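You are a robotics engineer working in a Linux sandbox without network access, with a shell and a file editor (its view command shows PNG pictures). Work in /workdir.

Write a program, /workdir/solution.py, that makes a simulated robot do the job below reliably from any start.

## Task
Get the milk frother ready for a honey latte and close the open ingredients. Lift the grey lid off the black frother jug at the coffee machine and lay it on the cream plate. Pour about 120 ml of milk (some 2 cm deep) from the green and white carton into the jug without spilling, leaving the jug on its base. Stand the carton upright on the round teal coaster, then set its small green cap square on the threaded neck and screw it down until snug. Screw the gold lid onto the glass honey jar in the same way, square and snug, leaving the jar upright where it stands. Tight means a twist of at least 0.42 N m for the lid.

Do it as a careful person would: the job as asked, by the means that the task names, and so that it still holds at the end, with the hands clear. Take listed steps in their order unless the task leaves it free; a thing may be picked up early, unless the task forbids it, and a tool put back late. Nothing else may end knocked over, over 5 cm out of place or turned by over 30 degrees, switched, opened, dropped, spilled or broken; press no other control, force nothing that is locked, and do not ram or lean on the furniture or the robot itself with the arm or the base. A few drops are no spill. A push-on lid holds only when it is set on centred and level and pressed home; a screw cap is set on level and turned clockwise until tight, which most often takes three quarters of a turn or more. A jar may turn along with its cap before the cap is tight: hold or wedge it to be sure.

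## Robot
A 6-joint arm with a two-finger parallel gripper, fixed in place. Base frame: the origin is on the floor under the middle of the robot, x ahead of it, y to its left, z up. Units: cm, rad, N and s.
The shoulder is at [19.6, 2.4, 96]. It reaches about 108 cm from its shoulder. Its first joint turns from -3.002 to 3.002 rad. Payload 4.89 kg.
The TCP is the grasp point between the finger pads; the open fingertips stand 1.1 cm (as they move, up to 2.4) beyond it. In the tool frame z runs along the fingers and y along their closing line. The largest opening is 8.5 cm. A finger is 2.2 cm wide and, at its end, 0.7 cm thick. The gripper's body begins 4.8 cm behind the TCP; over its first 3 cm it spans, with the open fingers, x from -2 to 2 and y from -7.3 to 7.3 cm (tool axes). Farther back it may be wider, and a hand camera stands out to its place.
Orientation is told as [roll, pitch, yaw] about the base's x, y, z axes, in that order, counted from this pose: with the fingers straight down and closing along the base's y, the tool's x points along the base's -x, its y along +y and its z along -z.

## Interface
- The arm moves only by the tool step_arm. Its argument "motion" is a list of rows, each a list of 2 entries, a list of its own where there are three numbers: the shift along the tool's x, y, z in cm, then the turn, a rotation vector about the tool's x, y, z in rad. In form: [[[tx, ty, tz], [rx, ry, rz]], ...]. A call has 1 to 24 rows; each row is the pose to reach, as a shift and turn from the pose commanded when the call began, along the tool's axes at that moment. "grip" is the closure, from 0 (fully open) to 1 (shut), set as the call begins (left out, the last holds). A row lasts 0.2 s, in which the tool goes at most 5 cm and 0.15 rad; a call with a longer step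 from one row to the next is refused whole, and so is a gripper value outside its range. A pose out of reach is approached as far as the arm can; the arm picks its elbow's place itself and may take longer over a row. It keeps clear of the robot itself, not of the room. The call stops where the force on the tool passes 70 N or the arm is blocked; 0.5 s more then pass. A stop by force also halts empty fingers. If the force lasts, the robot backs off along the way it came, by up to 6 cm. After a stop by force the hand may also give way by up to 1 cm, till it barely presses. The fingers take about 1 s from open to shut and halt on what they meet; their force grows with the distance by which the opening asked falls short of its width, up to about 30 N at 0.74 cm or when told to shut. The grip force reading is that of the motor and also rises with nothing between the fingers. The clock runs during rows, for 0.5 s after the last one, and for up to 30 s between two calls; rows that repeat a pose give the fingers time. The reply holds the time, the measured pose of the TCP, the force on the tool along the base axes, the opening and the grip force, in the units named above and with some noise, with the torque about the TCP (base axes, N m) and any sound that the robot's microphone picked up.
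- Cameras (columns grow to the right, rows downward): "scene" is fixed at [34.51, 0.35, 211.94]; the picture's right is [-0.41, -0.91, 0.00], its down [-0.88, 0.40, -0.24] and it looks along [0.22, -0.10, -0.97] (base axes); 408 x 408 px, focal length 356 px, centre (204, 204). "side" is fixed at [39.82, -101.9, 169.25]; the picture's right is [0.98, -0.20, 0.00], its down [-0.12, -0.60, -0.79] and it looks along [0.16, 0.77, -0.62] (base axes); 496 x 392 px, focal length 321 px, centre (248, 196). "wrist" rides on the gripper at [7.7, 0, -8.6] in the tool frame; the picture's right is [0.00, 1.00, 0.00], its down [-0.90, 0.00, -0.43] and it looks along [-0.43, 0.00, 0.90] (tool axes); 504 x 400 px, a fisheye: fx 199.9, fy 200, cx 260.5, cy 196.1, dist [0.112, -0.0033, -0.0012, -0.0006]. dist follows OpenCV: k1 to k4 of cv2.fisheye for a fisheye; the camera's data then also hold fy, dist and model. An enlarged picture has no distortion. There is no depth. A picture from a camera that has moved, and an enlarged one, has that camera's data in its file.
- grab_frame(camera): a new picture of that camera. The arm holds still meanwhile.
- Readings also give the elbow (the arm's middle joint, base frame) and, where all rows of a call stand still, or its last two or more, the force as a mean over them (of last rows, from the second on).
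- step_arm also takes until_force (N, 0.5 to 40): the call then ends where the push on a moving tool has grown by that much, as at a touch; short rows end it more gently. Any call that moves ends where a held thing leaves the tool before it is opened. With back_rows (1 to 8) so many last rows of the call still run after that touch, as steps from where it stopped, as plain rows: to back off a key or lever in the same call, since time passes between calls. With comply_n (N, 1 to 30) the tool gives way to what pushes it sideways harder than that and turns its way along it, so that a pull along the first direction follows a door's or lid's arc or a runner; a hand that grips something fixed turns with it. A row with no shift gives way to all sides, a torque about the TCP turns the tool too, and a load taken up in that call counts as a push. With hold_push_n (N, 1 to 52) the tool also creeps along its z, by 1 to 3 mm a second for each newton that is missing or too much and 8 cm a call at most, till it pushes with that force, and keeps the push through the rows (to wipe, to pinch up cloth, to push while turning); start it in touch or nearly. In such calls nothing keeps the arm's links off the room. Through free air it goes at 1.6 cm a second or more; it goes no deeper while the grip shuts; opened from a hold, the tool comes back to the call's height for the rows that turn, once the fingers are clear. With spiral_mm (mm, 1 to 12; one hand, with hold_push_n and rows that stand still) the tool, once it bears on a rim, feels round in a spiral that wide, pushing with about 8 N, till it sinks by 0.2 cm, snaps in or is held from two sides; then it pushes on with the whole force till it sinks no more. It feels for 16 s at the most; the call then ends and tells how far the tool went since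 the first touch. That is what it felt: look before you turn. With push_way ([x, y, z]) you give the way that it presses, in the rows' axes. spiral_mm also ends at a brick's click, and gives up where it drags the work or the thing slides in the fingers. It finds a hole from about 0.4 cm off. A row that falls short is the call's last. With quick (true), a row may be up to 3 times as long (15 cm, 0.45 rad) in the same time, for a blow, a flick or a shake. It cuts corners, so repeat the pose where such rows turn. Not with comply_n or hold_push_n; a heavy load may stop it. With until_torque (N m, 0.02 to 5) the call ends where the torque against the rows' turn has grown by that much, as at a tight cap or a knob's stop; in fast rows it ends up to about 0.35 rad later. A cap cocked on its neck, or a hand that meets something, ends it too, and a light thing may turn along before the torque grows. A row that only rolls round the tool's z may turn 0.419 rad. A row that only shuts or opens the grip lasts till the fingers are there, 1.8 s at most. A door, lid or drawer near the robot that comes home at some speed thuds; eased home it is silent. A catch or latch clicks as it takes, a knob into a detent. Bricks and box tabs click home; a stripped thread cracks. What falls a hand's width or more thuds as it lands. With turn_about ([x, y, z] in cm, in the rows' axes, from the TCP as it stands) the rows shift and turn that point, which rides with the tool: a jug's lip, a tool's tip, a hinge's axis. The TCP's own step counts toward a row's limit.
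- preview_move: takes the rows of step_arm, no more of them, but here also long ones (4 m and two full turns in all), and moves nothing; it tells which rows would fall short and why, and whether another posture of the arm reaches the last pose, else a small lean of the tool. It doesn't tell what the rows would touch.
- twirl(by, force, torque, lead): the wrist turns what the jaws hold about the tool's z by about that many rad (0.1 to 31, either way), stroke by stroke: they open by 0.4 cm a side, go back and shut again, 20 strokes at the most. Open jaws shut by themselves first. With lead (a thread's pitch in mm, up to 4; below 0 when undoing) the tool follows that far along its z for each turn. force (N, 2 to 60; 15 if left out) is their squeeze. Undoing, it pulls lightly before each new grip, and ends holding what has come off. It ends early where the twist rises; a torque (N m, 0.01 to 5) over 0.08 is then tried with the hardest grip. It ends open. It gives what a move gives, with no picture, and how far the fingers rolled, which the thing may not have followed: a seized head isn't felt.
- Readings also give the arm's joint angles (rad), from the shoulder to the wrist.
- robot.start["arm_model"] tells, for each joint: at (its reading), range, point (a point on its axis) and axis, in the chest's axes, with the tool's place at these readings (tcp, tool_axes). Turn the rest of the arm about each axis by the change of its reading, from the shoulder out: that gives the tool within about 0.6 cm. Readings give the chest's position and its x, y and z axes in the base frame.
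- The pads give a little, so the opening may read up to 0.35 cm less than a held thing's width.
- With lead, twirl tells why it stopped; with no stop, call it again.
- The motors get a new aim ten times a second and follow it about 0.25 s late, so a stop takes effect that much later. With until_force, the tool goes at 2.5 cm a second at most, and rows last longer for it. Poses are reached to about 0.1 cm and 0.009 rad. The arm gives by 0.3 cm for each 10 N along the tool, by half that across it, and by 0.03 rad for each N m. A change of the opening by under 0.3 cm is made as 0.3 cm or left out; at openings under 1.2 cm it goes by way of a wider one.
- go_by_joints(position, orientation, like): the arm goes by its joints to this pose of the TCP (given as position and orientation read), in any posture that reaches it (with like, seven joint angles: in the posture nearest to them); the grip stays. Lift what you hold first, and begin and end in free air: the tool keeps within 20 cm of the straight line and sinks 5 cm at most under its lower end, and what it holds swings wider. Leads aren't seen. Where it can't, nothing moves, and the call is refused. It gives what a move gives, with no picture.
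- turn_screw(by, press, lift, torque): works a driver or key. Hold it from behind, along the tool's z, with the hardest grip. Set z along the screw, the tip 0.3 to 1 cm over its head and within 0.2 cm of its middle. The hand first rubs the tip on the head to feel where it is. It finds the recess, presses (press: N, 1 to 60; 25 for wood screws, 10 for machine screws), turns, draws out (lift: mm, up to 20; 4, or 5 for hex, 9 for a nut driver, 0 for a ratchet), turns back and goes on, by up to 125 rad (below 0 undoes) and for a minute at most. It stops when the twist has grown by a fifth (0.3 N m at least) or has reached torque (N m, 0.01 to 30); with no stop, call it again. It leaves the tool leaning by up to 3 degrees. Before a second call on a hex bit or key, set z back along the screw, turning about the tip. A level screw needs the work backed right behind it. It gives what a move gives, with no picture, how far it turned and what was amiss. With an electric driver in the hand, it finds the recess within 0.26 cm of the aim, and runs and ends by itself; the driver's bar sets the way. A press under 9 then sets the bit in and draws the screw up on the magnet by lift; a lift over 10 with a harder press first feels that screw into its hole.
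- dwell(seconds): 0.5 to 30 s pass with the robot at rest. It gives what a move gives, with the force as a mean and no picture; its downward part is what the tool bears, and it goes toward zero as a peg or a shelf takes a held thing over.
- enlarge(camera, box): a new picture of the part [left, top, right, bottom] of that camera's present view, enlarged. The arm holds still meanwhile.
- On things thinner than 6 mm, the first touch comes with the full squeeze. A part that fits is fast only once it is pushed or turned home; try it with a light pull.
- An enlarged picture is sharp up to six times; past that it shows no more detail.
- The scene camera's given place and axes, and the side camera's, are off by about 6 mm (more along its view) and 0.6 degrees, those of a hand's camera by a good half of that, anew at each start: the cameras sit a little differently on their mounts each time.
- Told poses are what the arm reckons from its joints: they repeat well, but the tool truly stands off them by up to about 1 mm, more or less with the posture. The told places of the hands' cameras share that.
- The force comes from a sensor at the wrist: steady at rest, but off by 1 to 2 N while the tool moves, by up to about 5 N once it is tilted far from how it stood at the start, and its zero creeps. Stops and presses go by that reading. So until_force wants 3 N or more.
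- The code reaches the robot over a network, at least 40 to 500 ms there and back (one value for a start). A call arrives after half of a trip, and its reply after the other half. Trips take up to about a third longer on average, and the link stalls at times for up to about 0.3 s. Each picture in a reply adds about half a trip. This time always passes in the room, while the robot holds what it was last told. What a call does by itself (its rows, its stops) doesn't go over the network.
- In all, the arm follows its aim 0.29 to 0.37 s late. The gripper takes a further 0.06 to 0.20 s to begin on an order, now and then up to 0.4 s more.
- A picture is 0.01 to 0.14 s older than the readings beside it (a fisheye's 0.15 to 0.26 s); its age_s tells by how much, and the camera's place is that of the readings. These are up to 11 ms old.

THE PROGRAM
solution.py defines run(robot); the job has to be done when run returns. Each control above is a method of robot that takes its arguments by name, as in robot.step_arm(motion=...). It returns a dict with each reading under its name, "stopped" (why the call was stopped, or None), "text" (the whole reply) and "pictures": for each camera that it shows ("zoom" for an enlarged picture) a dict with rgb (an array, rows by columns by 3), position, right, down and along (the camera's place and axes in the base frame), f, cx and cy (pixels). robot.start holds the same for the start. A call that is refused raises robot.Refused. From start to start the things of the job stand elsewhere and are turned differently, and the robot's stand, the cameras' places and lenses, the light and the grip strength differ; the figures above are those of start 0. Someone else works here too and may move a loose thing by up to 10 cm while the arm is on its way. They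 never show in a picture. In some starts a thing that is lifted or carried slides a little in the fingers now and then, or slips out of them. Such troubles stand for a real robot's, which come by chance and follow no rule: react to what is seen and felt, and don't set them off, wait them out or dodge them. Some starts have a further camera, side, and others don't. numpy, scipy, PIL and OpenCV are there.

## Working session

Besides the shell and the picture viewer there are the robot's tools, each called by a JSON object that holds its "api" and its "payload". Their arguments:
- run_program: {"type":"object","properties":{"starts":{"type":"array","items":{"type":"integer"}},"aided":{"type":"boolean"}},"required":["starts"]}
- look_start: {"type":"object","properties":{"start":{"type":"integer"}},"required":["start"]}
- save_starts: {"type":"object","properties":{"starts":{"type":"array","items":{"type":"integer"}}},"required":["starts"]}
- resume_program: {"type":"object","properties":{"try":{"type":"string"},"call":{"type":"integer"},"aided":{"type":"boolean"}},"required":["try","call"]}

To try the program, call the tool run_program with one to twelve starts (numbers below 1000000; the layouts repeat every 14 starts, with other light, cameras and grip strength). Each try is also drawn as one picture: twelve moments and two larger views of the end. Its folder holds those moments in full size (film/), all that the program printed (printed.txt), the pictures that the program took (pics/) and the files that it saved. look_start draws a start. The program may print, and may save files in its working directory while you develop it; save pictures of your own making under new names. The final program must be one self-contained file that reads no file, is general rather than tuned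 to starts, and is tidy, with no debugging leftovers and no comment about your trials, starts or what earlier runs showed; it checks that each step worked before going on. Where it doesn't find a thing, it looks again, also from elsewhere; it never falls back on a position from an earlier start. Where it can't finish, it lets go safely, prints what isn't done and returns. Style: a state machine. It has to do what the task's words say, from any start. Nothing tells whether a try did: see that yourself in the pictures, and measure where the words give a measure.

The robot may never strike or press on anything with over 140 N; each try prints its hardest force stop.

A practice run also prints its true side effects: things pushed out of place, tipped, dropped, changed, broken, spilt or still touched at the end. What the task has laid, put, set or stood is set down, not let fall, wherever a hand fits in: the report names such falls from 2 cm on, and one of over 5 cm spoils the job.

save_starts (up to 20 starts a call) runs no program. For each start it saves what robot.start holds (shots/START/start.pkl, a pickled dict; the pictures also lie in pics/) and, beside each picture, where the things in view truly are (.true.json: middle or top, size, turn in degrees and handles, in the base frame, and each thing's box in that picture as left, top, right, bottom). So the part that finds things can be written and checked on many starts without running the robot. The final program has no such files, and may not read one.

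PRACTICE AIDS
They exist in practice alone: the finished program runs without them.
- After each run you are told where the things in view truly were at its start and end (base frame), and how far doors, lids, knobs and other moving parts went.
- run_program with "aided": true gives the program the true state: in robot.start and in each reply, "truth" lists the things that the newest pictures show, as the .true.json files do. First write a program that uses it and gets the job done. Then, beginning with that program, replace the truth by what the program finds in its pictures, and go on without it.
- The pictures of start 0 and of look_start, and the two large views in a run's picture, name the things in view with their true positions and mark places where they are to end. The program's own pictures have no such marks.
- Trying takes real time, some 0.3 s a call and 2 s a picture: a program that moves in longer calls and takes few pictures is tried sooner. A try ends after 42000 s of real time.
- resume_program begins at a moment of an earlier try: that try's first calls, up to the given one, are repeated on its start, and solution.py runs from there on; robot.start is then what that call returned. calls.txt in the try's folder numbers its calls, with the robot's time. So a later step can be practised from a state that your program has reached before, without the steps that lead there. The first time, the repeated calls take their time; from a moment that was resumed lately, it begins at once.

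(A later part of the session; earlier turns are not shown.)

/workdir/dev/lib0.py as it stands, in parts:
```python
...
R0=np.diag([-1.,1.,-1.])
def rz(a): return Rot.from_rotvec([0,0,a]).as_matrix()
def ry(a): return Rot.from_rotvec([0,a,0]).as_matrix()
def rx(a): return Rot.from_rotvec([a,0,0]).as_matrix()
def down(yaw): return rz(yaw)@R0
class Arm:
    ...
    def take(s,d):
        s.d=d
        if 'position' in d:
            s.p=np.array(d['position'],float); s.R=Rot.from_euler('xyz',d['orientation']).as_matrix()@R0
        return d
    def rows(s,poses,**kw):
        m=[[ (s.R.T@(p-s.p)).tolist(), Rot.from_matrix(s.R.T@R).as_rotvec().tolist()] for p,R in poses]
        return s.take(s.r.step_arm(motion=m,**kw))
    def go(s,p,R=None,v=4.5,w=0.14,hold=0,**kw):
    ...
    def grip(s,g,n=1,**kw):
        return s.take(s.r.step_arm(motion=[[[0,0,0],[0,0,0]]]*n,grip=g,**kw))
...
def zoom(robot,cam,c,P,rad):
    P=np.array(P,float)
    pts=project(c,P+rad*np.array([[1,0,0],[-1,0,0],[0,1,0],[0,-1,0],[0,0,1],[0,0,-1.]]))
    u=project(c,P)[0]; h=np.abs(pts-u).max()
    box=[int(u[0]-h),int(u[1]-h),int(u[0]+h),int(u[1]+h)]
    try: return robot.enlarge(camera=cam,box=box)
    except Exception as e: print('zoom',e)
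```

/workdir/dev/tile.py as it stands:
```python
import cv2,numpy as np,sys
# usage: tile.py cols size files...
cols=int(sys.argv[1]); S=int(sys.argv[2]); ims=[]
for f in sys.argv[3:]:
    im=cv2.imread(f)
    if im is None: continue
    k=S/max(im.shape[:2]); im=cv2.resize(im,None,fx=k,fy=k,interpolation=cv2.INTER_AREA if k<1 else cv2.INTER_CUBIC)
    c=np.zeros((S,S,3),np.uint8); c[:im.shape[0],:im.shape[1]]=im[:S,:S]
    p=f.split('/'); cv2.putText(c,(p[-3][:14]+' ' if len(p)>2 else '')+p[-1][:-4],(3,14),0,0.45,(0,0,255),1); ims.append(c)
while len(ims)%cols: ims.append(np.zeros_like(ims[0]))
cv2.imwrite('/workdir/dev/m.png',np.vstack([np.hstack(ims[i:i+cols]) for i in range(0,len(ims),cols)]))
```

```bash
cd /workdir; grep -v "\[50.0, -30.0\|milk carton" runs/003_start0/printed.txt | grep -v "^chest\|^elbow\|^joint" | sed "s/'name': //; s/'foot_top_z'://; s/'centre'://" | awk '/preserve jar/{sub(/.*yaw/,"jar yaw");printf "   %s",$0;next} {print}' | cut -c1-170 | head -90; ls runs/003_start0/pics/*.png | tr '\n' ' '
```

```text
 5.4 [48.16, 0.05, 101.07] [0.007, -0.005, 0.0] F [0.4, -0.1, 0.3] T [0.02, 0.04, 0.01] w 8.52 0.0 None
   jar yaw': -137.0, 'tilt': 0,  [91.5, 101.3]}      {'lid',  [48.0, 0.0, 92.2], 'yaw': 0.0, 'tilt': 0,  [91.5, 93.0]}
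 8.2 [48.16, 0.05, 101.07] [0.007, -0.005, 0.0] F [0.5, -0.2, 0.4] T [0.04, 0.07, 0.01] w 7.73 0.1 None
 10.3 [47.98, -0.02, 93.65] [-0.002, 0.0, 0.0] F [-0.1, -0.2, 0.1] T [0.02, -0.01, 0.03] w 7.73 0.1 None
gripped 13.0 [48.0, -0.03, 93.69] [-0.002, 0.0, 0.0] F [0.3, -0.3, 0.4] T [0.04, 0.05, 0.03] w 6.05 29.3 None
   jar yaw': -137.0, 'tilt': 0,  [91.5, 101.3]}      {'lid',  [48.0, 0.0, 92.3], 'yaw': 0.0, 'tilt': 0,  [91.5, 93.0]}
   jar yaw': -137.0, 'tilt': 0,  [91.5, 101.3]}      {'lid',  [48.0, 0.0, 110.5], 'yaw': 0.0, 'tilt': 0,  [109.8, 111.3]}
 24.7 [79.99, -14.85, 104.47] [0.002, 0.0, 2.52] F [0.3, 0.0, 0.3] T [0.03, 0.03, 0.01] w 6.05 29.8 None
   jar yaw': -137.0, 'tilt': 0,  [91.5, 101.3]}      {'lid',  [80.0, -14.9, 103.1], 'yaw': 144.0, 'tilt': 0,  [102.3, 103.8]}
touch 29.0 [80.01, -14.89, 102.64] [0.0, 0.0, 2.52] F [0.0, -0.4, 1.2] T [0.04, 0.01, 0.02] w 6.05 29.6 stopped in row 8: the force on the tool changed by as much as was 
clock: 29.0
position: [80.01, -14.89, 102.64]
orientation: [0.0, 0.0, 2.52]
wrist_force: [0.0, -0.4, 1.2]
torque: [0.04, 0.01, 0.02]
width: 6.05
grip_force: 29.6
stopped in row 8: the force on the tool changed by as much as was asked; the commanded pose now lies on the row's line, as far along as the tool got
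   jar yaw': -137.0, 'tilt': 0,  [91.5, 101.3]}      {'lid',  [80.0, -14.9, 101.2], 'yaw': 144.0, 'tilt': 0,  [100.4, 102.0]}
turn 32.7 [80.0, -14.88, 102.6] [-0.002, 0.007, 2.126] F [-0.7, 0.7, 24.1] T [0.03, 0.2, 0.08] w 6.05 30.0 None
-2.501
   jar yaw': -137.0, 'tilt': 0,  [91.5, 101.3]}      {'lid',  [80.0, -14.9, 101.2], 'yaw': 122.0, 'tilt': 0,  [100.4, 101.9]}
turn 34.6 [80.0, -14.87, 102.55] [-0.005, 0.011, 1.726] F [-1.3, 1.1, 26.0] T [0.03, 0.23, 0.08] w 6.05 29.4 None
-2.101
   jar yaw': -137.0, 'tilt': 0,  [91.5, 101.3]}      {'lid',  [80.0, -14.9, 101.1], 'yaw': 99.0, 'tilt': 0,  [100.4, 101.9]}
turn 36.5 [80.0, -14.88, 102.51] [-0.005, 0.007, 1.325] F [-1.4, 0.9, 24.0] T [0.01, 0.12, 0.08] w 6.05 29.5 None
-1.698
   jar yaw': -137.0, 'tilt': 0,  [91.5, 101.3]}      {'lid',  [80.0, -14.9, 101.1], 'yaw': 76.0, 'tilt': 0,  [100.4, 101.9]}
turn 38.4 [80.0, -14.9, 102.47] [-0.007, 0.003, 0.927] F [-1.6, 1.2, 24.2] T [-0.05, 0.09, 0.09] w 6.05 30.4 None
-1.302
   jar yaw': -137.0, 'tilt': 0,  [91.5, 101.3]}      {'lid',  [80.0, -14.9, 101.1], 'yaw': 53.0, 'tilt': 0,  [100.3, 101.8]}
turn 40.4 [80.0, -14.89, 102.44] [-0.009, 0.004, 0.529] F [-1.4, 0.8, 24.1] T [0.02, 0.11, 0.08] w 6.05 29.8 None
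-0.904
   jar yaw': -137.0, 'tilt': 0,  [91.5, 101.3]}      {'lid',  [80.0, -14.9, 101.1], 'yaw': 30.0, 'tilt': 0,  [100.3, 101.8]}
turn 42.3 [80.0, -14.9, 102.4] [-0.009, -0.002, 0.127] F [-1.6, 1.4, 26.4] T [-0.04, 0.16, 0.07] w 6.05 29.7 None
-0.503
   jar yaw': -137.0, 'tilt': 0,  [91.5, 101.3]}      {'lid',  [80.0, -14.9, 101.0], 'yaw': 7.0, 'tilt': 0,  [100.3, 101.8]}
turn 44.1 [80.0, -14.91, 102.36] [-0.005, -0.005, -0.272] F [-1.5, 1.4, 23.8] T [-0.18, 0.17, 0.1] w 6.05 29.3 None
-0.101
   jar yaw': -137.0, 'tilt': 0,  [91.5, 101.3]}      {'lid',  [80.0, -14.9, 101.0], 'yaw': -15.0, 'tilt': 0,  [100.3, 101.8]}
turn 46.0 [80.02, -14.89, 102.34] [-0.005, -0.011, -0.674] F [-1.5, 1.0, 24.3] T [0.03, 0.21, 0.1] w 6.05 30.0 None
0.298
   jar yaw': -137.0, 'tilt': 0,  [91.5, 101.3]}      {'lid',  [80.0, -14.9, 101.0], 'yaw': -38.0, 'tilt': 0,  [100.2, 101.7]}
turn 47.9 [80.02, -14.89, 102.29] [0.0, -0.012, -1.07] F [-2.3, 1.5, 24.1] T [0.0, 0.13, 0.08] w 6.05 29.7 None
0.696
   jar yaw': -137.0, 'tilt': 0,  [91.5, 101.3]}      {'lid',  [80.0, -14.9, 101.0], 'yaw': -61.0, 'tilt': 0,  [100.2, 101.7]}
turn 49.7 [80.01, -14.91, 102.24] [0.002, -0.009, -1.471] F [-1.5, 1.4, 24.0] T [0.0, 0.17, 0.08] w 6.05 30.1 None
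1.096
   jar yaw': -137.0, 'tilt': 0,  [91.5, 101.3]}      {'lid',  [80.0, -14.9, 100.9], 'yaw': -84.0, 'tilt': 0,  [100.2, 101.7]}
turn 51.6 [80.02, -14.92, 102.2] [0.005, -0.008, -1.867] F [-1.1, 0.6, 24.3] T [0.05, 0.17, 0.31] w 6.05 29.9 None
1.494
   jar yaw': -139.0, 'tilt': 0,  [91.5, 101.3]}      {'lid',  [80.0, -14.9, 100.9], 'yaw': -107.0, 'tilt': 0,  [100.2, 101.7]}
turn 53.5 [80.07, -14.93, 102.05] [0.013, 0.0, -2.264] F [0.4, -0.8, 21.9] T [0.06, 0.09, 0.31] w 6.05 29.8 None
1.887
   jar yaw': -157.0, 'tilt': 0,  [91.5, 101.3]}      {'lid',  [80.1, -14.9, 100.9], 'yaw': -129.0, 'tilt': 0,  [100.2, 101.7]}
turn 55.4 [80.07, -14.96, 101.87] [0.01, 0.007, -2.665] F [0.1, -0.9, 21.9] T [0.06, 0.06, 0.31] w 6.05 30.1 None
2.288
   jar yaw': -178.0, 'tilt': 0,  [91.5, 101.3]}      {'lid',  [80.1, -15.0, 100.9], 'yaw': -151.0, 'tilt': 0,  [100.2, 101.7]}
turn 57.2 [80.06, -14.94, 101.65] [0.005, 0.009, -3.063] F [-0.2, -0.1, 23.3] T [-0.05, -0.05, 0.34] w 6.05 29.2 None
2.686
   jar yaw': 160.0, 'tilt': 0,  [91.5, 101.3]}      {'lid',  [80.1, -14.9, 100.9], 'yaw': -173.0, 'tilt': 0,  [100.2, 101.7]}
   jar yaw': 160.0, 'tilt': 0,  [91.5, 101.3]}      {'lid',  [80.1, -14.9, 100.9], 'yaw': -173.0, 'tilt': 0,  [100.2, 101.7]}
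   jar yaw': 160.0, 'tilt': 0,  [91.5, 101.3]}      {'lid',  [80.1, -14.9, 100.9], 'yaw': -173.0, 'tilt': 0,  [100.2, 101.7]}
runs/003_start0/pics/000_scene.png runs/003_start0/pics/000_side.png runs/003_start0/pics/000_wrist.png runs/003_start0/pics/004_wrist.png runs/003_start0/pics/005_zoom.png runs/003_start0/pics/010_wrist.png runs/003_start0/pics/011_zoom.png runs/003_start0/pics/013_wrist.png runs/003_start0/pics/014_zoom.png runs/003_start0/pics/019_wrist.png runs/003_start0/pics/020_zoom.png runs/003_start0/pics/022_zoom.png runs/003_start0/pics/024_zoom.png runs/003_start0/pics/025_wrist.png runs/003_start0/pics/026_zoom.png runs/003_start0/pics/046_zoom.png runs/003_start0/pics/047_wrist.png runs/003_start0/pics/048_zoom.png runs/003_start0/pics/052_wrist.png runs/003_start0/pics/053_zoom.png 
```

```bash
cd /workdir; cat >> dev/lib0.py <<'E'
def ext(w): return 1.1+math.sqrt(5.7**2-(w/2-0.55)**2)-4.34
def tru(d,name,size=None):
    for t in d.get('truth',[]):
        if t['name']==name and (size is None or abs(t['size'][0]-size)<0.5): return t
def tt(d,name,size=None):
    t=tru(d,name,size)
    return None if t is None else (t['centre'],t['yaw'],t['tilt'])
def look(a,robot,P,r):
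    d=robot.grab_frame(camera='wrist'); c=d['pictures']['wrist']
    zoom(robot,'wrist',c,P,r)
def setj6(a,t):
    dq=t-a.d['joint angles'][6]; n=math.ceil(abs(dq)/0.4)
    a.take(a.r.step_arm(motion=[[[0,0,0],[0,0,dq*(i+1)/n]] for i in range(n)]))
def brief(a,tag,*more):
    d=a.d; print(tag,'z',d['position'][2],'j6',d['joint angles'][6],'F',d['wrist_force'],'T',d['torque'],'w',d['width'],(d['stopped'] or '')[:50],*more)
    for k in d:
        if k not in ('stopped','text','clock','position','orientation','wrist_force','torque','width','grip_force','joint angles','elbow',"joints allow a turn about the tool's z of",'chest position','chest axes','truth','pictures','mean force'): print('      EXTRA',k,d[k])
E
cat > dev/e3.py <<'E'
def run(robot):
    a=Arm(robot); S=robot.start['pictures']
    a.go([48,0,125],down(0)); a.go([48,0,101],down(0),hold=1); robot.grab_frame(camera='wrist')
    a.go([48,0,91.5+0.3+ext(6.1)],down(0),v=2,hold=1,grip=0.1)
    a.grip(1,6)
    a.go([48,0,112])
    a.go([80,-14.9,112]); setj6(a,-2.9); a.go([80,-14.9,104.5],hold=1); robot.grab_frame(camera='wrist')
    d=a.go([80,-14.9,100],v=0.3,until_force=5); brief(a,'touch')
    d=a.take(robot.step_arm(motion=[[[0,0,0],[0,0,0.24*(k+1)]] for k in range(24)],hold_push_n=12,until_torque=0.15)); brief(a,'turn',tt(d,'lid',6.1),tt(d,'preserve jar')); print(d['text'])
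    a.grip(0.1,3); a.go(a.p+[0,0,3]); setj6(a,-2); a.grip(0.5,4); brief(a,'pre')
    d=a.go([80,-14.9,101],v=0.3,until_force=5); brief(a,'touch')
    for F in (30,40,50):
      d=a.take(robot.step_arm(motion=[[[0,0,0],[0,0,0]]]*6,hold_push_n=F)); brief(a,'press')
      for i in range(5):
        d=a.take(robot.step_arm(motion=[[[0,0,0],[0,0,0.02*(k+1)]] for k in range(4)],hold_push_n=F)); brief(a,'turn',tt(d,'lid',6.1),tt(d,'preserve jar'))
    zoom(robot,'side',S['side'],[80,-14.9,101],8); look(a,robot,a.p-[0,0,0.7],5)
    a.go(a.p+[0,0,8]); a.go([80,-14.9,125]); a.go([50,-30,125]); 
    a.go([50,-30,125],down(math.pi/2+0.7)); 
    a.go([48,-34,125]); a.go([48,-34,100]);a.go([50,-30,100]); look(a,robot,[50,-30,92.6],3)
    a.go([50,-30,91.5+0.2+ext(2.7)],v=2,hold=1); brief(a,'at cap')
    a.grip(1,6); brief(a,'cap'); look(a,robot,[50,-30,92.6],3)
    a.go([48,-34,100]); a.go([48,-34,122]); a.go([56.1,-22.1,122]); setj6(a,-2.9); a.go([56.1,-22.1,118.5],hold=1); look(a,robot,a.p-[0,0,2],4)
    d=a.go([56.1,-22.1,115],v=0.3,until_force=4); brief(a,'touch',tt(d,'lid',2.7))
    zoom(robot,'side',S['side'],[56.1,-22.1,115],6)
    for i in range(14):
        d=a.take(robot.step_arm(motion=[[[0,0,0],[0,0,0.1*(k+1)]] for k in range(4)],hold_push_n=10)); brief(a,'turn',tt(d,'lid',2.7),tt(d,'milk carton'))
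    zoom(robot,'side',S['side'],[56.1,-22.1,115],6)
    a.grip(0,5); a.go(a.p+[0,0,8]); look(a,robot,[56.1,-22.1,115],5)
E
cat dev/lib0.py dev/e3.py > solution.py
```

```text
(no output)
```

{"api": "run_program", "payload": {"starts": [0], "aided": true}}

```text
start 0: the program ran to its end; ended at 150 s after 79 calls; force stops 0; side effects: none; picture: runs/004_start0/film.png
truly, at the start (base frame, cm): frother lid middle [72.0, 19.2, 118.0], turned 0.0 degrees; side plate middle [82.9, -35.3, 92.6], turned 76.0 degrees; milk carton middle [56.1, -22.1, 103.1], turned 87.0 degrees; frother jug middle [72.0, 19.2, 110.5], turned 0.0 degrees; coaster middle [44.7, -56.6, 91.9], turned 118.0 degrees; preserve jar middle [80.0, -14.9, 96.4], turned -137.0 degrees
truly, at the end (base frame, cm): frother lid middle [72.0, 19.2, 118.0], turned 0.0 degrees; side plate middle [82.9, -35.3, 92.6], turned 76.0 degrees; milk carton middle [56.0, -22.1, 103.1], turned 31.0 degrees; frother jug middle [72.0, 19.2, 110.5], turned 0.0 degrees; coaster middle [44.7, -56.6, 91.9], turned 118.0 degrees; preserve jar middle [80.7, -15.6, 96.4], turned 143.0 degrees; lid middle [56.0, -22.1, 114.6], turned 41.0 degrees; lid middle [80.7, -15.6, 100.9], turned 165.0 degrees
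truly, parts that move: coffee machine lid turns from 0 (shut) to 80 (open) degrees: -0 at the start, -0 to -0 on the way, -0 at the end; wash program dial turns from -90 (shut) to 45 (open) degrees: -90 at the start, -90 to -90 on the way, -90 at the end; coffee corner top drawer slides from 0 (shut) to 420 (open) mm: 0 at the start, 0 to 0 on the way, 0 at the end; pod drawer slides from 0 (shut) to 240 (open) mm: 0.1 at the start, 0.1 to 0.1 on the way, 0.1 at the end; brew button slides from 0 (shut) to 2 (open) mm: -0 at the start, -0 to -0 on the way, -0 at the end
 j6 -0.84 F [9.5, -1.0, 49.9] T [-0.99, -0.28, 0.51] w 4.51  ([80.7, -15.5, 100.9], 166.0, 0) ([80.7, -15.5, 96.4], 143.0, 0)
at cap z 94.11 j6 -3.035 F [0.4, -3.0, 2.3] T [0.31, -0.04, -0.11] w 4.27 
cap z 94.12 j6 -3.028 F [0.2, -1.2, 1.0] T [0.12, -0.01, -0.03] w 2.69 
touch z 117.42 j6 -2.902 F [0.8, 0.1, 1.1] T [-0.02, 0.06, 0.02] w 2.69 stopped in row 7: the force on the tool changed by ([56.0, -22.1, 115.4], 4.0, 1)
      EXTRA stopped in row 7 the force on the tool changed by as much as was asked; the commanded pose now lies on the row's line, as far along as the tool got
turn z 116.92 j6 -2.508 F [-0.3, 0.7, 7.4] T [0.21, -0.06, 0.03] w 2.69  ([56.0, -22.1, 114.9], -19.0, 0) ([56.0, -22.1, 103.2], 85.0, 0)
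turn z 116.89 j6 -2.107 F [0.1, 0.3, 9.4] T [0.19, -0.11, 0.04] w 2.69  ([56.1, -22.1, 114.9], -42.0, 1) ([56.0, -22.1, 103.2], 85.0, 0)
turn z 116.87 j6 -1.707 F [-0.3, 0.5, 9.3] T [0.05, 0.02, 0.04] w 2.69  ([56.1, -22.1, 114.8], -66.0, 0) ([56.0, -22.1, 103.2], 85.0, 0)
turn z 116.87 j6 -1.306 F [-1.2, 0.5, 9.7] T [0.14, 0.11, 0.03] w 2.69  ([56.0, -22.1, 114.8], -89.0, 0) ([56.0, -22.1, 103.2], 85.0, 0)
turn z 116.84 j6 -0.906 F [-1.2, 1.1, 9.8] T [0.39, 0.21, 0.03] w 2.69  ([56.0, -22.1, 114.8], -112.0, 0) ([56.0, -22.1, 103.2], 85.0, 0)
turn z 116.81 j6 -0.506 F [-1.0, 0.4, 9.0] T [0.33, -0.1, 0.04] w 2.69  ([56.0, -22.1, 114.8], -135.0, 0) ([56.0, -22.1, 103.2], 85.0, 0)
turn z 116.79 j6 -0.108 F [-0.5, 0.9, 9.3] T [0.27, 0.0, 0.03] w 2.69  ([56.0, -22.1, 114.7], -158.0, 0) ([56.0, -22.1, 103.2], 85.0, 0)
turn z 116.76 j6 0.291 F [-0.6, 0.6, 11.5] T [0.3, -0.02, 0.03] w 2.69  ([56.1, -22.1, 114.7], 180.0, 1) ([56.0, -22.1, 103.2], 85.0, 0)
turn z 116.7 j6 0.695 F [-0.4, 1.5, 9.5] T [0.11, -0.15, 0.04] w 2.69  ([56.0, -22.1, 114.7], 156.0, 0) ([56.0, -22.1, 103.2], 85.0, 0)
turn z 116.67 j6 1.091 F [-1.2, 1.3, 10.1] T [0.18, -0.01, 0.05] w 2.69  ([56.0, -22.1, 114.7], 133.0, 0) ([56.0, -22.1, 103.2], 85.0, 0)
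turn z 116.65 j6 1.492 F [-0.1, 0.4, 9.7] T [0.13, 0.2, 0.08] w 2.71  ([56.0, -22.1, 114.6], 110.0, 0) ([56.0, -22.1, 103.1], 85.0, 0)
turn z 116.64 j6 1.888 F [-0.2, -0.3, 10.0] T [0.33, 0.15, 0.21] w 2.69  ([56.0, -22.1, 114.6], 87.0, 0) ([56.0, -22.1, 103.2], 75.0, 0)
turn z 116.63 j6 2.288 F [0.1, 1.2, 9.8] T [0.3, 0.08, 0.23] w 2.69  ([56.0, -22.1, 114.6], 64.0, 0) ([56.0, -22.1, 103.1], 55.0, 0)
turn z 116.62 j6 2.691 F [-1.4, 1.5, 9.6] T [0.23, 0.03, 0.13] w 2.69  ([56.0, -22.1, 114.6], 41.0, 0) ([56.0, -22.1, 103.2], 32.0, 0)
```

```bash
cd /workdir; cat runs/004_start0/printed.txt | grep -v "^chest\|^elbow\|^joint" | cut -c1-200 | head -42
```

```text
touch z 102.69 j6 -2.897 F [0.3, -0.1, 0.7] T [0.01, -0.01, 0.03] w 6.05 stopped in row 9: the force on the tool changed by
      EXTRA stopped in row 9 the force on the tool changed by as much as was asked; the commanded pose now lies on the row's line, as far along as the tool got
turn z 102.41 j6 1.969 F [1.3, 0.3, 1.5] T [0.08, 0.13, -0.02] w 6.05 stopped in row 21: the torque grew by the amount a ([79.9, -14.9, 100.9], -135.0, 0) ([79.9, -14.9, 96.4], -166.0, 0)
      EXTRA stopped in row 21 the torque grew by the amount asked; the commanded pose is now the measured one
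clock: 30.2
position: [79.94, -14.88, 102.41]
orientation: [0.003, -0.002, -2.346]
wrist_force: [1.3, 0.3, 1.5]
torque: [0.08, 0.13, -0.02]
width: 6.05
grip_force: 29.5
stopped in row 21: the torque grew by the amount asked; the commanded pose is now the measured one
pre z 105.32 j6 -2.0 F [0.1, 0.0, 0.0] T [0.01, -0.01, 0.0] w 4.25 
touch z 103.88 j6 -2.0 F [0.7, -0.1, 1.3] T [0.01, 0.04, 0.03] w 4.25 stopped in row 8: the force on the tool changed by
      EXTRA stopped in row 8 the force on the tool changed by as much as was asked; the commanded pose now lies on the row's line, as far along as the tool got
press z 103.84 j6 -2.0 F [-3.3, 1.6, 30.1] T [0.15, 0.39, -0.01] w 4.15 
turn z 103.84 j6 -1.948 F [0.3, 1.1, 3.1] T [0.0, 0.05, -0.01] w 4.37 stopped in row 4: the held thing left the tool; th ([79.9, -14.9, 100.9], -136.0, 0) ([79.9, -14.9, 96.4], -166.0, 0)
      EXTRA stopped in row 4 the held thing left the tool; the commanded pose is now the measured one
turn z 103.81 j6 -1.873 F [-4.6, 0.0, 29.9] T [0.14, 0.43, 0.26] w 4.25  ([80.0, -14.9, 100.9], -138.0, 0) ([80.0, -14.9, 96.4], -168.0, 0)
turn z 103.65 j6 -1.796 F [-4.4, -0.5, 26.5] T [0.19, 0.35, 0.25] w 4.92  ([80.0, -14.9, 100.9], -142.0, 0) ([80.0, -14.9, 96.4], -171.0, 0)
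turn z 103.82 j6 -1.721 F [-4.2, 2.3, 29.9] T [0.13, 0.34, 0.34] w 4.15  ([80.1, -14.8, 100.9], -146.0, 0) ([80.1, -14.8, 96.4], -175.0, 0)
turn z 103.81 j6 -1.639 F [-4.2, 1.7, 30.9] T [0.17, 0.18, 0.27] w 4.15  ([80.2, -14.9, 100.9], -150.0, 0) ([80.2, -14.9, 96.4], -179.0, 0)
press z 103.66 j6 -1.637 F [-4.3, 2.5, 41.0] T [0.07, 0.2, 0.22] w 4.73 
turn z 103.66 j6 -1.569 F [-4.7, 2.9, 40.6] T [0.07, 0.23, 0.47] w 4.73  ([80.2, -14.9, 100.9], -154.0, 0) ([80.2, -14.9, 96.4], 179.0, 0)
turn z 103.66 j6 -1.487 F [-1.9, 3.9, 39.7] T [-0.01, 0.01, 0.44] w 4.68  ([80.3, -14.9, 100.9], -159.0, 0) ([80.3, -14.9, 96.4], 175.0, 0)
turn z 103.66 j6 -1.408 F [0.4, 2.6, 40.1] T [-0.03, -0.06, 0.48] w 4.68  ([80.4, -14.9, 100.9], -163.0, 0) ([80.4, -14.9, 96.4], 171.0, 0)
turn z 103.65 j6 -1.326 F [0.7, 2.6, 40.5] T [-0.15, -0.19, 0.49] w 4.68  ([80.5, -15.0, 100.9], -168.0, 0) ([80.5, -15.0, 96.4], 167.0, 0)
turn z 103.64 j6 -1.243 F [2.7, 2.1, 40.5] T [-0.22, -0.24, 0.48] w 4.68  ([80.6, -15.1, 100.9], -172.0, 0) ([80.6, -15.1, 96.4], 162.0, 0)
press z 103.57 j6 -1.239 F [1.7, 2.4, 49.5] T [-0.25, -0.25, 0.41] w 4.85 
turn z 103.57 j6 -1.168 F [2.3, 2.0, 49.8] T [-0.3, -0.13, 0.57] w 4.87  ([80.6, -15.1, 100.9], -177.0, 0) ([80.6, -15.1, 96.4], 160.0, 0)
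turn z 103.56 j6 -1.082 F [5.5, 2.1, 50.9] T [-0.61, -0.29, 0.57] w 4.85  ([80.7, -15.2, 100.9], 179.0, 0) ([80.7, -15.2, 96.4], 156.0, 0)
turn z 103.58 j6 -1.007 F [5.0, 1.1, 49.3] T [-0.6, -0.33, 0.54] w 4.8  ([80.7, -15.3, 100.9], 175.0, 0) ([80.7, -15.3, 96.4], 152.0, 0)
turn z 103.64 j6 -0.925 F [6.5, -1.1, 50.3] T [-0.86, -0.33, 0.59] w 4.51  ([80.7, -15.4, 100.9], 170.0, 0) ([80.7, -15.4, 96.4], 148.0, 0)
turn z 103.64 j6 -0.84 F [9.5, -1.0, 49.9] T [-0.99, -0.28, 0.51] w 4.51  ([80.7, -15.5, 100.9], 166.0, 0) ([80.7, -15.5, 96.4], 143.0, 0)
at cap z 94.11 j6 -3.035 F [0.4, -3.0, 2.3] T [0.31, -0.04, -0.11] w 4.27 
cap z 94.12 j6 -3.028 F [0.2, -1.2, 1.0] T [0.12, -0.01, -0.03] w 2.69 
touch z 117.42 j6 -2.902 F [0.8, 0.1, 1.1] T [-0.02, 0.06, 0.02] w 2.69 stopped in row 7: the force on the tool changed by ([56.0, -22.1, 115.4], 4.0, 1)
      EXTRA stopped in row 7 the force on the tool changed by as much as was asked; the commanded pose now lies on the row's line, as far along as the tool got
turn z 116.92 j6 -2.508 F [-0.3, 0.7, 7.4] T [0.21, -0.06, 0.03] w 2.69  ([56.0, -22.1, 114.9], -19.0, 0) ([56.0, -22.1, 103.2], 85.0, 0)
turn z 116.89 j6 -2.107 F [0.1, 0.3, 9.4] T [0.19, -0.11, 0.04] w 2.69  ([56.1, -22.1, 114.9], -42.0, 1) ([56.0, -22.1, 103.2], 85.0, 0)
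turn z 116.87 j6 -1.707 F [-0.3, 0.5, 9.3] T [0.05, 0.02, 0.04] w 2.69  ([56.1, -22.1, 114.8], -66.0, 0) ([56.0, -22.1, 103.2], 85.0, 0)
turn z 116.87 j6 -1.306 F [-1.2, 0.5, 9.7] T [0.14, 0.11, 0.03] w 2.69  ([56.0, -22.1, 114.8], -89.0, 0) ([56.0, -22.1, 103.2], 85.0, 0)
```

```bash
cd /workdir
cat > dev/e4.py <<'E'
def side(az,p): return rz(az)@ry(-(math.pi/2-p))@R0
def weigh(a,t=2):
    d=a.take(a.r.dwell(seconds=t)); return d['mean force']
def run(robot):
    a=Arm(robot); S=robot.start['pictures']
    J=np.array([72,19.2,116.8])
    a.go([60,0,130],down(0)); a.go([72,10,126],down(math.pi/2)); a.go([72,19.2,125],grip=0.4,hold=1)
    look(a,robot,[72,19.2,119],6)
    zoom(robot,'side',S['side'],a.p+[0,0,8],14)
    a.go([72,19.2,120.1],v=2,hold=1); a.grip(1,5); brief(a,'knob'); look(a,robot,[72,19.2,119],6)
    a.go([72,19.2,124],v=1.5); brief(a,'lift'); look(a,robot,a.p-[0,0,2],6)
    a.go([72,5,124]); a.go([82.9,-35.3,124],down(0)); a.go([82.9,-35.3,99],hold=1)
    a.go([82.9,-35.3,94],v=0.4,until_force=4); brief(a,'lid down',tt(a.d,'frother lid'))
    a.grip(0.4,3); a.go(a.p+[0,0,8]); look(a,robot,[82.9,-35.3,94],8); a.go(a.p+[0,0,22],grip=0)
    a.go([72,5,128],down(math.pi/2)); a.go([72,21,124],hold=1); look(a,robot,[72,19.2,110],7); a.go([72,5,128])
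    a.go([50,-22,128],down(0))
    p=math.radians(27); az=math.radians(-3); A=rz(az)[:,0]; R=side(az,p)
    C=np.array([56.1,-22.1,103.5]); G=C-0.6*A
    a.go(G-9*R[:,2]+[0,0,16],R); a.go(G-9*R[:,2],R,hold=1); brief(a,'pre',a.d['joint angles'])
    robot.grab_frame(camera='wrist'); zoom(robot,'side',S['side'],a.p-A*8,18)
    a.go(G,R,v=1,until_force=4,hold=0); brief(a,'in',a.p,tt(a.d,'milk carton')); robot.grab_frame(camera='wrist')
    print('empty',weigh(a),weigh(a))
    a.grip(1,5); brief(a,'grip',tt(a.d,'milk carton')); zoom(robot,'side',S['side'],a.p-A*4,14)
    a.go(G+[0,0,3],R,v=1); print('full',weigh(a),weigh(a),tt(a.d,'milk carton')); robot.grab_frame(camera='wrist')
    a.go(G+[0,0,14],R,v=3)
    lip=R.T@(0.6*A+[0,0,114.8-103.5]+rz(az)[:,1]*1.0)
    def pose(th):
        Rr=rx(-th)@side(0,p); t=max(th,math.radians(50))
        L=J+[0,-1.5,1+(2.45+3*math.cos(t))/math.sin(t)]
        k=max(0,1-th/math.radians(50)); L=L+[0,-9*k,2*k]
        return L-Rr@lip,Rr
    a.go(*pose(0),v=3,w=0.08); print('up',weigh(a),weigh(a),tt(a.d,'milk carton'))
    a.rows([pose(math.radians(t)) for t in range(3,61,3)]); brief(a,'60',a.d['joint angles'])
    robot.grab_frame(camera='wrist');zoom(robot,'side',S['side'],J+[0,-5,3],14)
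    print(60,weigh(a),tt(a.d,'milk carton'))
E
cat dev/lib0.py dev/e4.py > solution.py
```

```text
(no output)
```

{"api": "run_program", "payload": {"starts": [0], "aided": true}}

```text
start 0: the program ran to its end; ended at 98 s after 50 calls; force stops 0; side effects: milk tipped; milk is still touched; picture: runs/005_start0/film.png
truly, at the start (base frame, cm): frother lid middle [72.0, 19.2, 118.0], turned 0.0 degrees; side plate middle [82.9, -35.3, 92.6], turned 76.0 degrees; milk carton middle [56.1, -22.1, 103.1], turned 87.0 degrees; frother jug middle [72.0, 19.2, 110.5], turned 0.0 degrees; coaster middle [44.7, -56.6, 91.9], turned 118.0 degrees; preserve jar middle [80.0, -14.9, 96.4], turned -137.0 degrees
truly, at the end (base frame, cm): frother lid middle [82.9, -35.2, 93.8], turned -51.0 degrees; side plate middle [82.9, -35.3, 92.6], turned 76.0 degrees; milk carton middle [72.0, 7.1, 117.3], turned 89.0 degrees; frother jug middle [72.0, 19.3, 110.5], turned 0.0 degrees; coaster middle [44.7, -56.6, 91.9], turned 118.0 degrees; preserve jar middle [80.0, -14.9, 96.4], turned -137.0 degrees; milk frother base middle [72.0, 19.3, 102.0], turned -90.0 degrees; frother button middle [66.9, 19.3, 101.8], slid to -0.0 (shut 0.0, open 0.2); brew button middle [86.0, 28.7, 126.3], slid to -0.0 (shut 0.0, open 0.2); coffee machine lid middle [73.2, 32.9, 128.4], turned to -0.0 degrees (shut 0.0, open 80.0); pod coffee machine middle [82.4, 32.9, 112.8], turned -90.0 degrees; milk frother base cord middle [90.3, 20.8, 99.8]; cup size dial middle [84.5, 32.9, 127.2], turned to -0.0 degrees (shut -50.0, open 50.0); pod drawer stand middle [81.6, 26.6, 95.4], turned -90.0 degrees; pod drawer middle [77.7, 26.6, 93.3], slid to 0.02 (shut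 0.0, open 24.0); coffee machine plug middle [68.5, 41.7, 123.5], turned 0.0 degrees
truly, parts that move: coffee machine lid turns from 0 (shut) to 80 (open) degrees: -0 at the start, -0 to -0 on the way, -0 at the end; brew button slides from 0 (shut) to 2 (open) mm: -0 at the start, -0 to -0 on the way, -0 at the end; cup size dial turns from -50 (shut) to 50 (open) degrees: -0 at the start, -0 to -0 on the way, -0 at the end; pod drawer slides from 0 (shut) to 240 (open) mm: 0.1 at the start, 0.1 to 0.2 on the way, 0.2 at the end; wash program dial turns from -90 (shut) to 45 (open) degrees: -90 at the start, -90 to -90 on the way, -90 at the end; frother button slides from 0 (shut) to 2 (open) mm: -0 at the start, -0 to -0 on the way, -0 at the end
knob z 120.12 j6 -1.485 F [0.3, 0.3, 0.5] T [0.0, 0.0, 0.03] w 2.57 
lift z 124.0 j6 -1.485 F [0.1, 0.2, -0.8] T [-0.02, 0.01, 0.01] w 2.57 
lid down z 95.92 j6 -1.269 F [0.6, -0.3, 1.2] T [0.06, 0.05, 0.03] w 2.57 stopped in row 10: the force on the tool changed b ([82.9, -35.3, 93.9], -51.0, 0)
      EXTRA stopped in row 10 the force on the tool changed by as much as was asked; the commanded pose now lies on the row's line, as far along as the tool got
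pre z 107.57 j6 -0.916 F [-0.8, -1.1, -0.7] T [0.03, -0.12, 0.1] w 8.52  [-1.285, -0.363, 0.0, 2.548, 2.759, 0.571, -0.916]
in z 103.5 j6 -0.593 F [-1.3, -1.1, -1.1] T [0.01, -0.2, 0.12] w 8.52  [ 55.5  -22.07 103.5 ] ([56.1, -22.1, 103.1], 87.0, 0)
empty [-1.27, -1.13, -1.16] [-1.19, -1.14, -1.15]
grip z 103.54 j6 -0.593 F [-2.9, -0.8, -1.2] T [0.0, -0.19, 0.16] w 6.43  ([56.1, -22.1, 103.2], 87.0, 0)
full [-0.76, -1.21, -9.92] [-0.67, -1.19, -9.91] ([56.2, -22.1, 106.1], 87.0, 0)
up [-0.84, -1.91, -9.54] [-0.87, -1.87, -9.5] ([71.9, 7.7, 113.8], 90.0, 1)
60 z 117.57 j6 -0.972 F [-1.3, -1.2, -9.2] T [0.17, -0.08, 0.2] w 6.41  [0.077, 0.265, 0.0, 1.957, 3.538, 2.044, -0.972]
60 [-1.46, -1.08, -9.32] ([72.0, 7.1, 117.3], 89.0, 60)
```

```bash
cd /workdir; P=runs/005_start0/pics; python3 dev/tile.py 4 400 $(ls $P/*.png | grep -v "/000_"); ls $P/*.png | wc -l; tail -3 runs/005_start0/calls.txt
```

```text
21
48 94.6 s grab_frame
49 95.2 s enlarge
50 98.2 s dwell
```

View /workdir/dev/m.png

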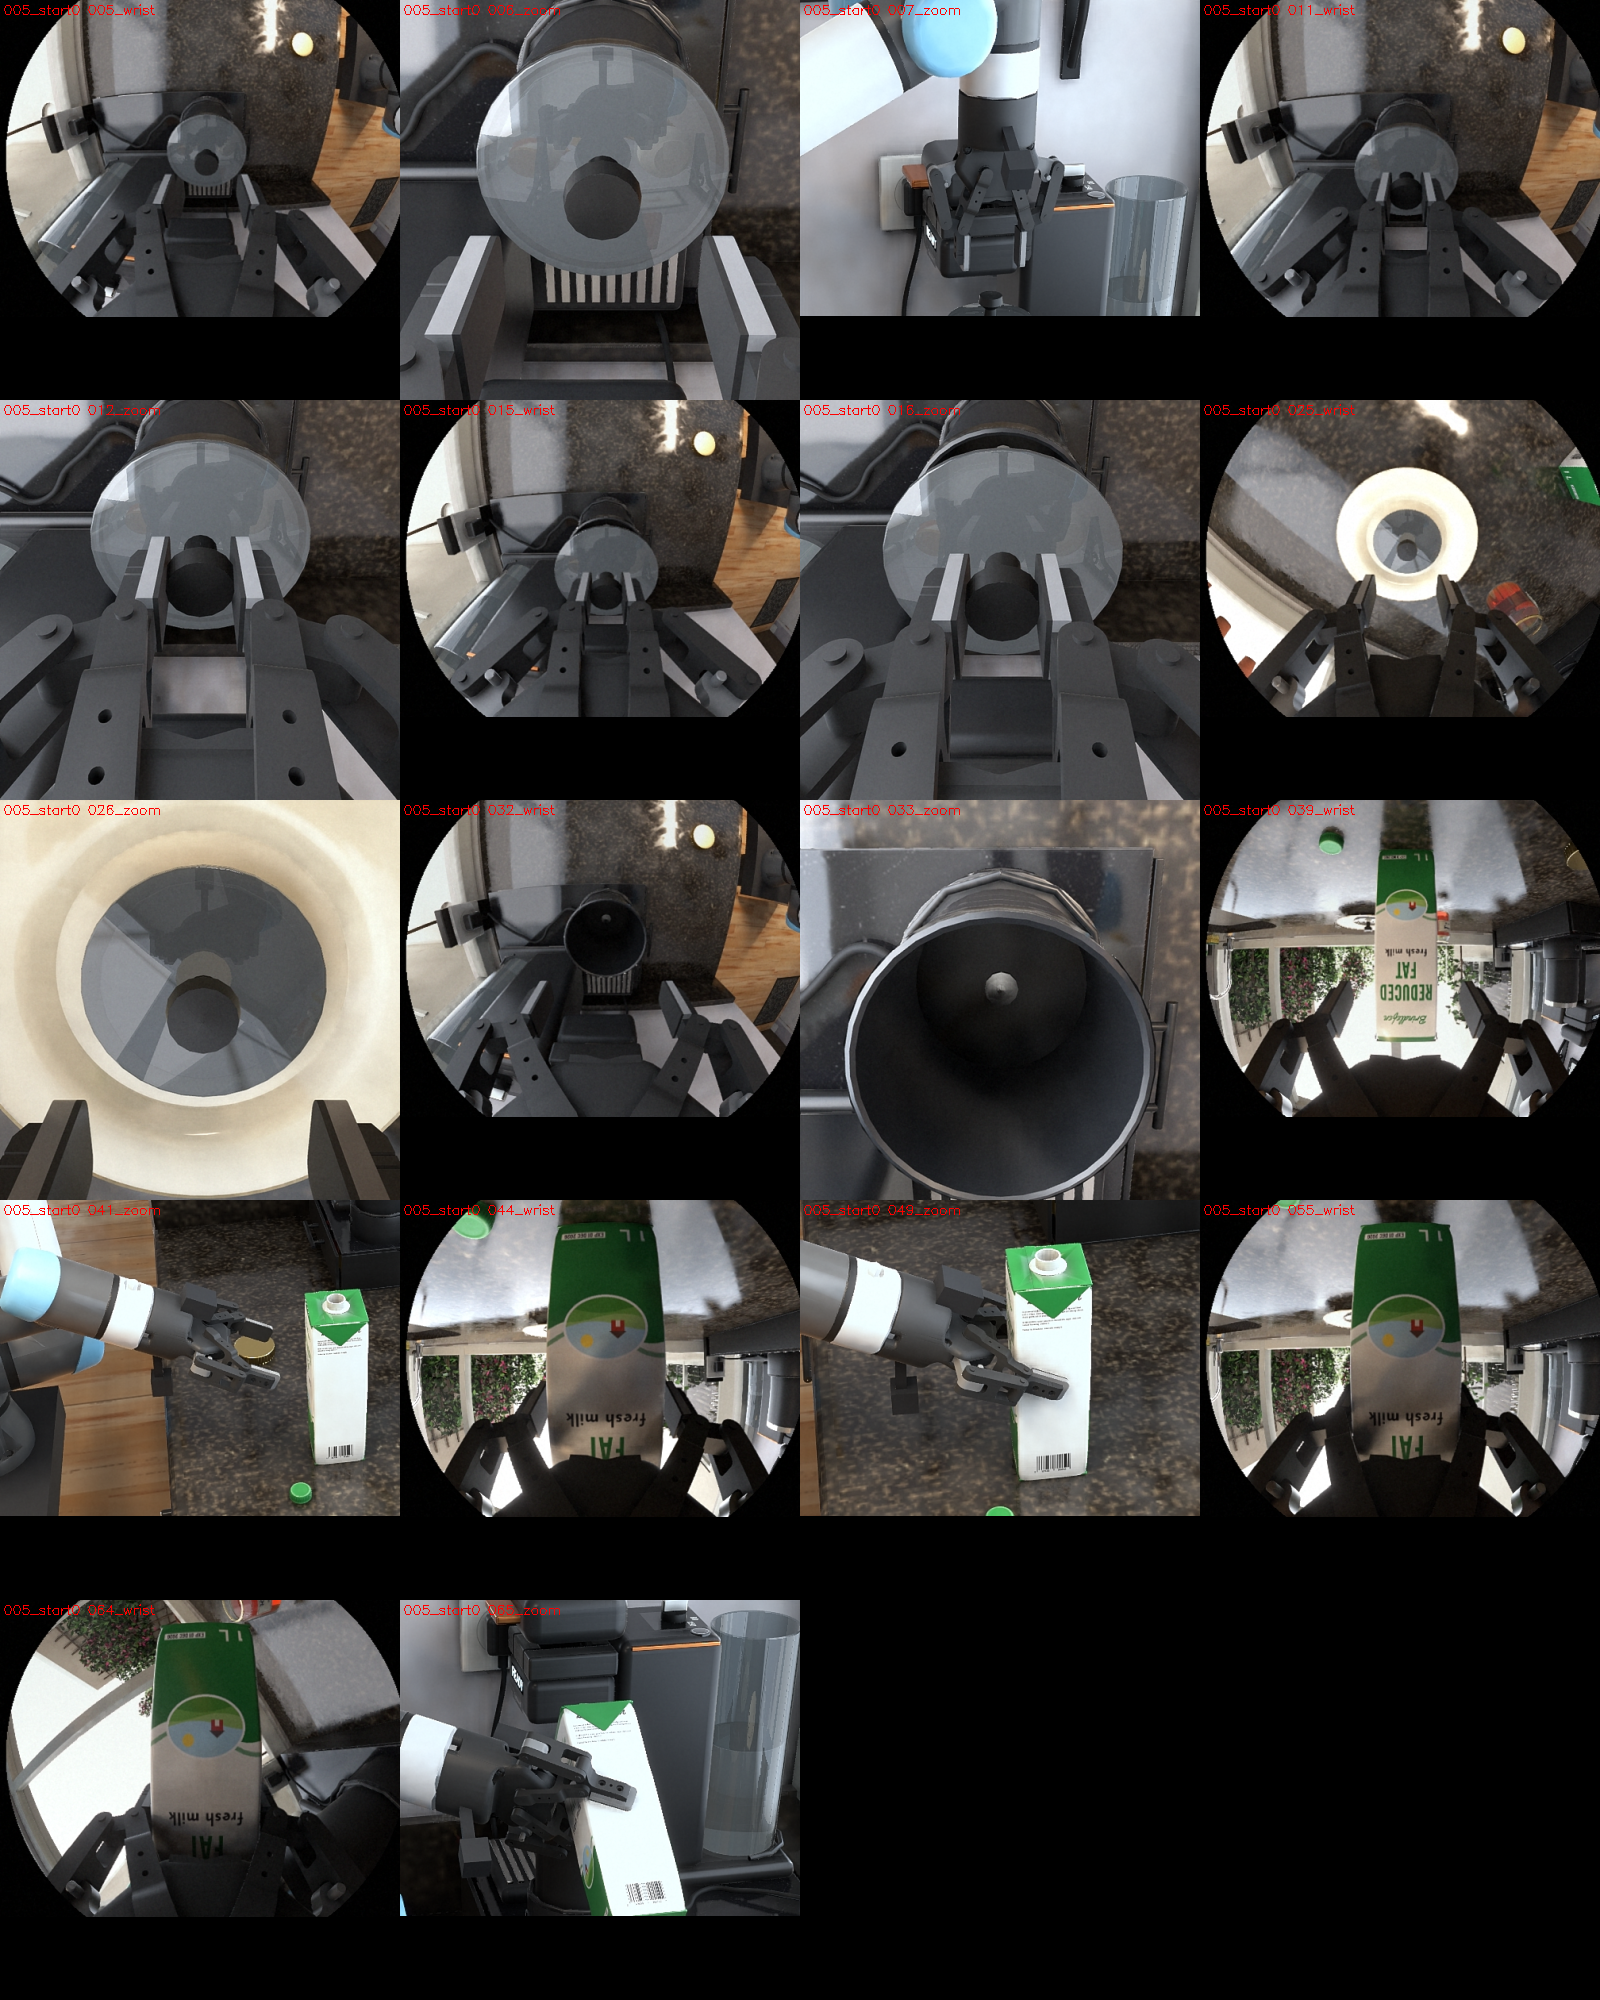

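```bash
cd /workdir; cat > dev/e5.py <<'E'
import pickle
def side(az,p): return rz(az)@ry(-(math.pi/2-p))@R0
def weigh(a,t=2):
    d=a.take(a.r.dwell(seconds=t)); return d['mean force']
def run(robot):
    a=Arm(robot)
    S={'side':robot.grab_frame(camera='side')['pictures']['side'],'scene':robot.grab_frame(camera='scene')['pictures']['scene']}
    J=np.array([72,19.2,116.8])
    p=math.radians(27); az=math.radians(-3); A=rz(az)[:,0]; R=side(az,p)
    lip=R.T@(0.6*A+[0,0,114.8-103.5]+rz(az)[:,1]*1.0)
    def pose(th):
        Rr=rx(-th)@side(0,p); t=max(th,math.radians(50))
        L=J+[0,-1.5,1+(2.45+3*math.cos(t))/math.sin(t)]
        k=max(0,1-th/math.radians(50)); L=L+[0,-9*k,2*k]
        return L-Rr@lip,Rr
    w0=weigh(a)[2]; print(w0)
    th=60
    while th<100:
        th+=1.5
        a.rows([pose(math.radians(th))]); 
        ws=[weigh(a,1)[2] for _ in range(3)]
        extra=[l for l in a.d['text'].split('\n') if not l.startswith(('clock','pos','ori','wri','mean','tor','wid','grip','joint','elb','chest'))]
        print(th,a.d['clock'],np.round(np.array(ws)-w0,2),extra)
        if ws[-1]-w0>0.15: zoom(robot,'scene',S['scene'],J+[0,-2,0],9)
        if ws[-1]-w0>1.3: break
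    for i in range(6): print(a.d['clock'],round(weigh(a,2)[2]-w0,2))
    a.rows([pose(math.radians(t)) for t in np.linspace(th,60,8)[1:]]); print('back',weigh(a)[2]-w0,weigh(a)[2]-w0)
    a.rows([pose(math.radians(t)) for t in np.linspace(60,0,16)[1:]]); print('up',weigh(a),weigh(a),tt(a.d,'milk carton'))
    zoom(robot,'scene',S['scene'],J+[0,0,-4],9)
    print([t for t in a.d['truth'] if 'jug' in t['name'] or 'carton' in t['name']])
E
cat dev/lib0.py dev/e5.py > solution.py
```

```text
(no output)
```

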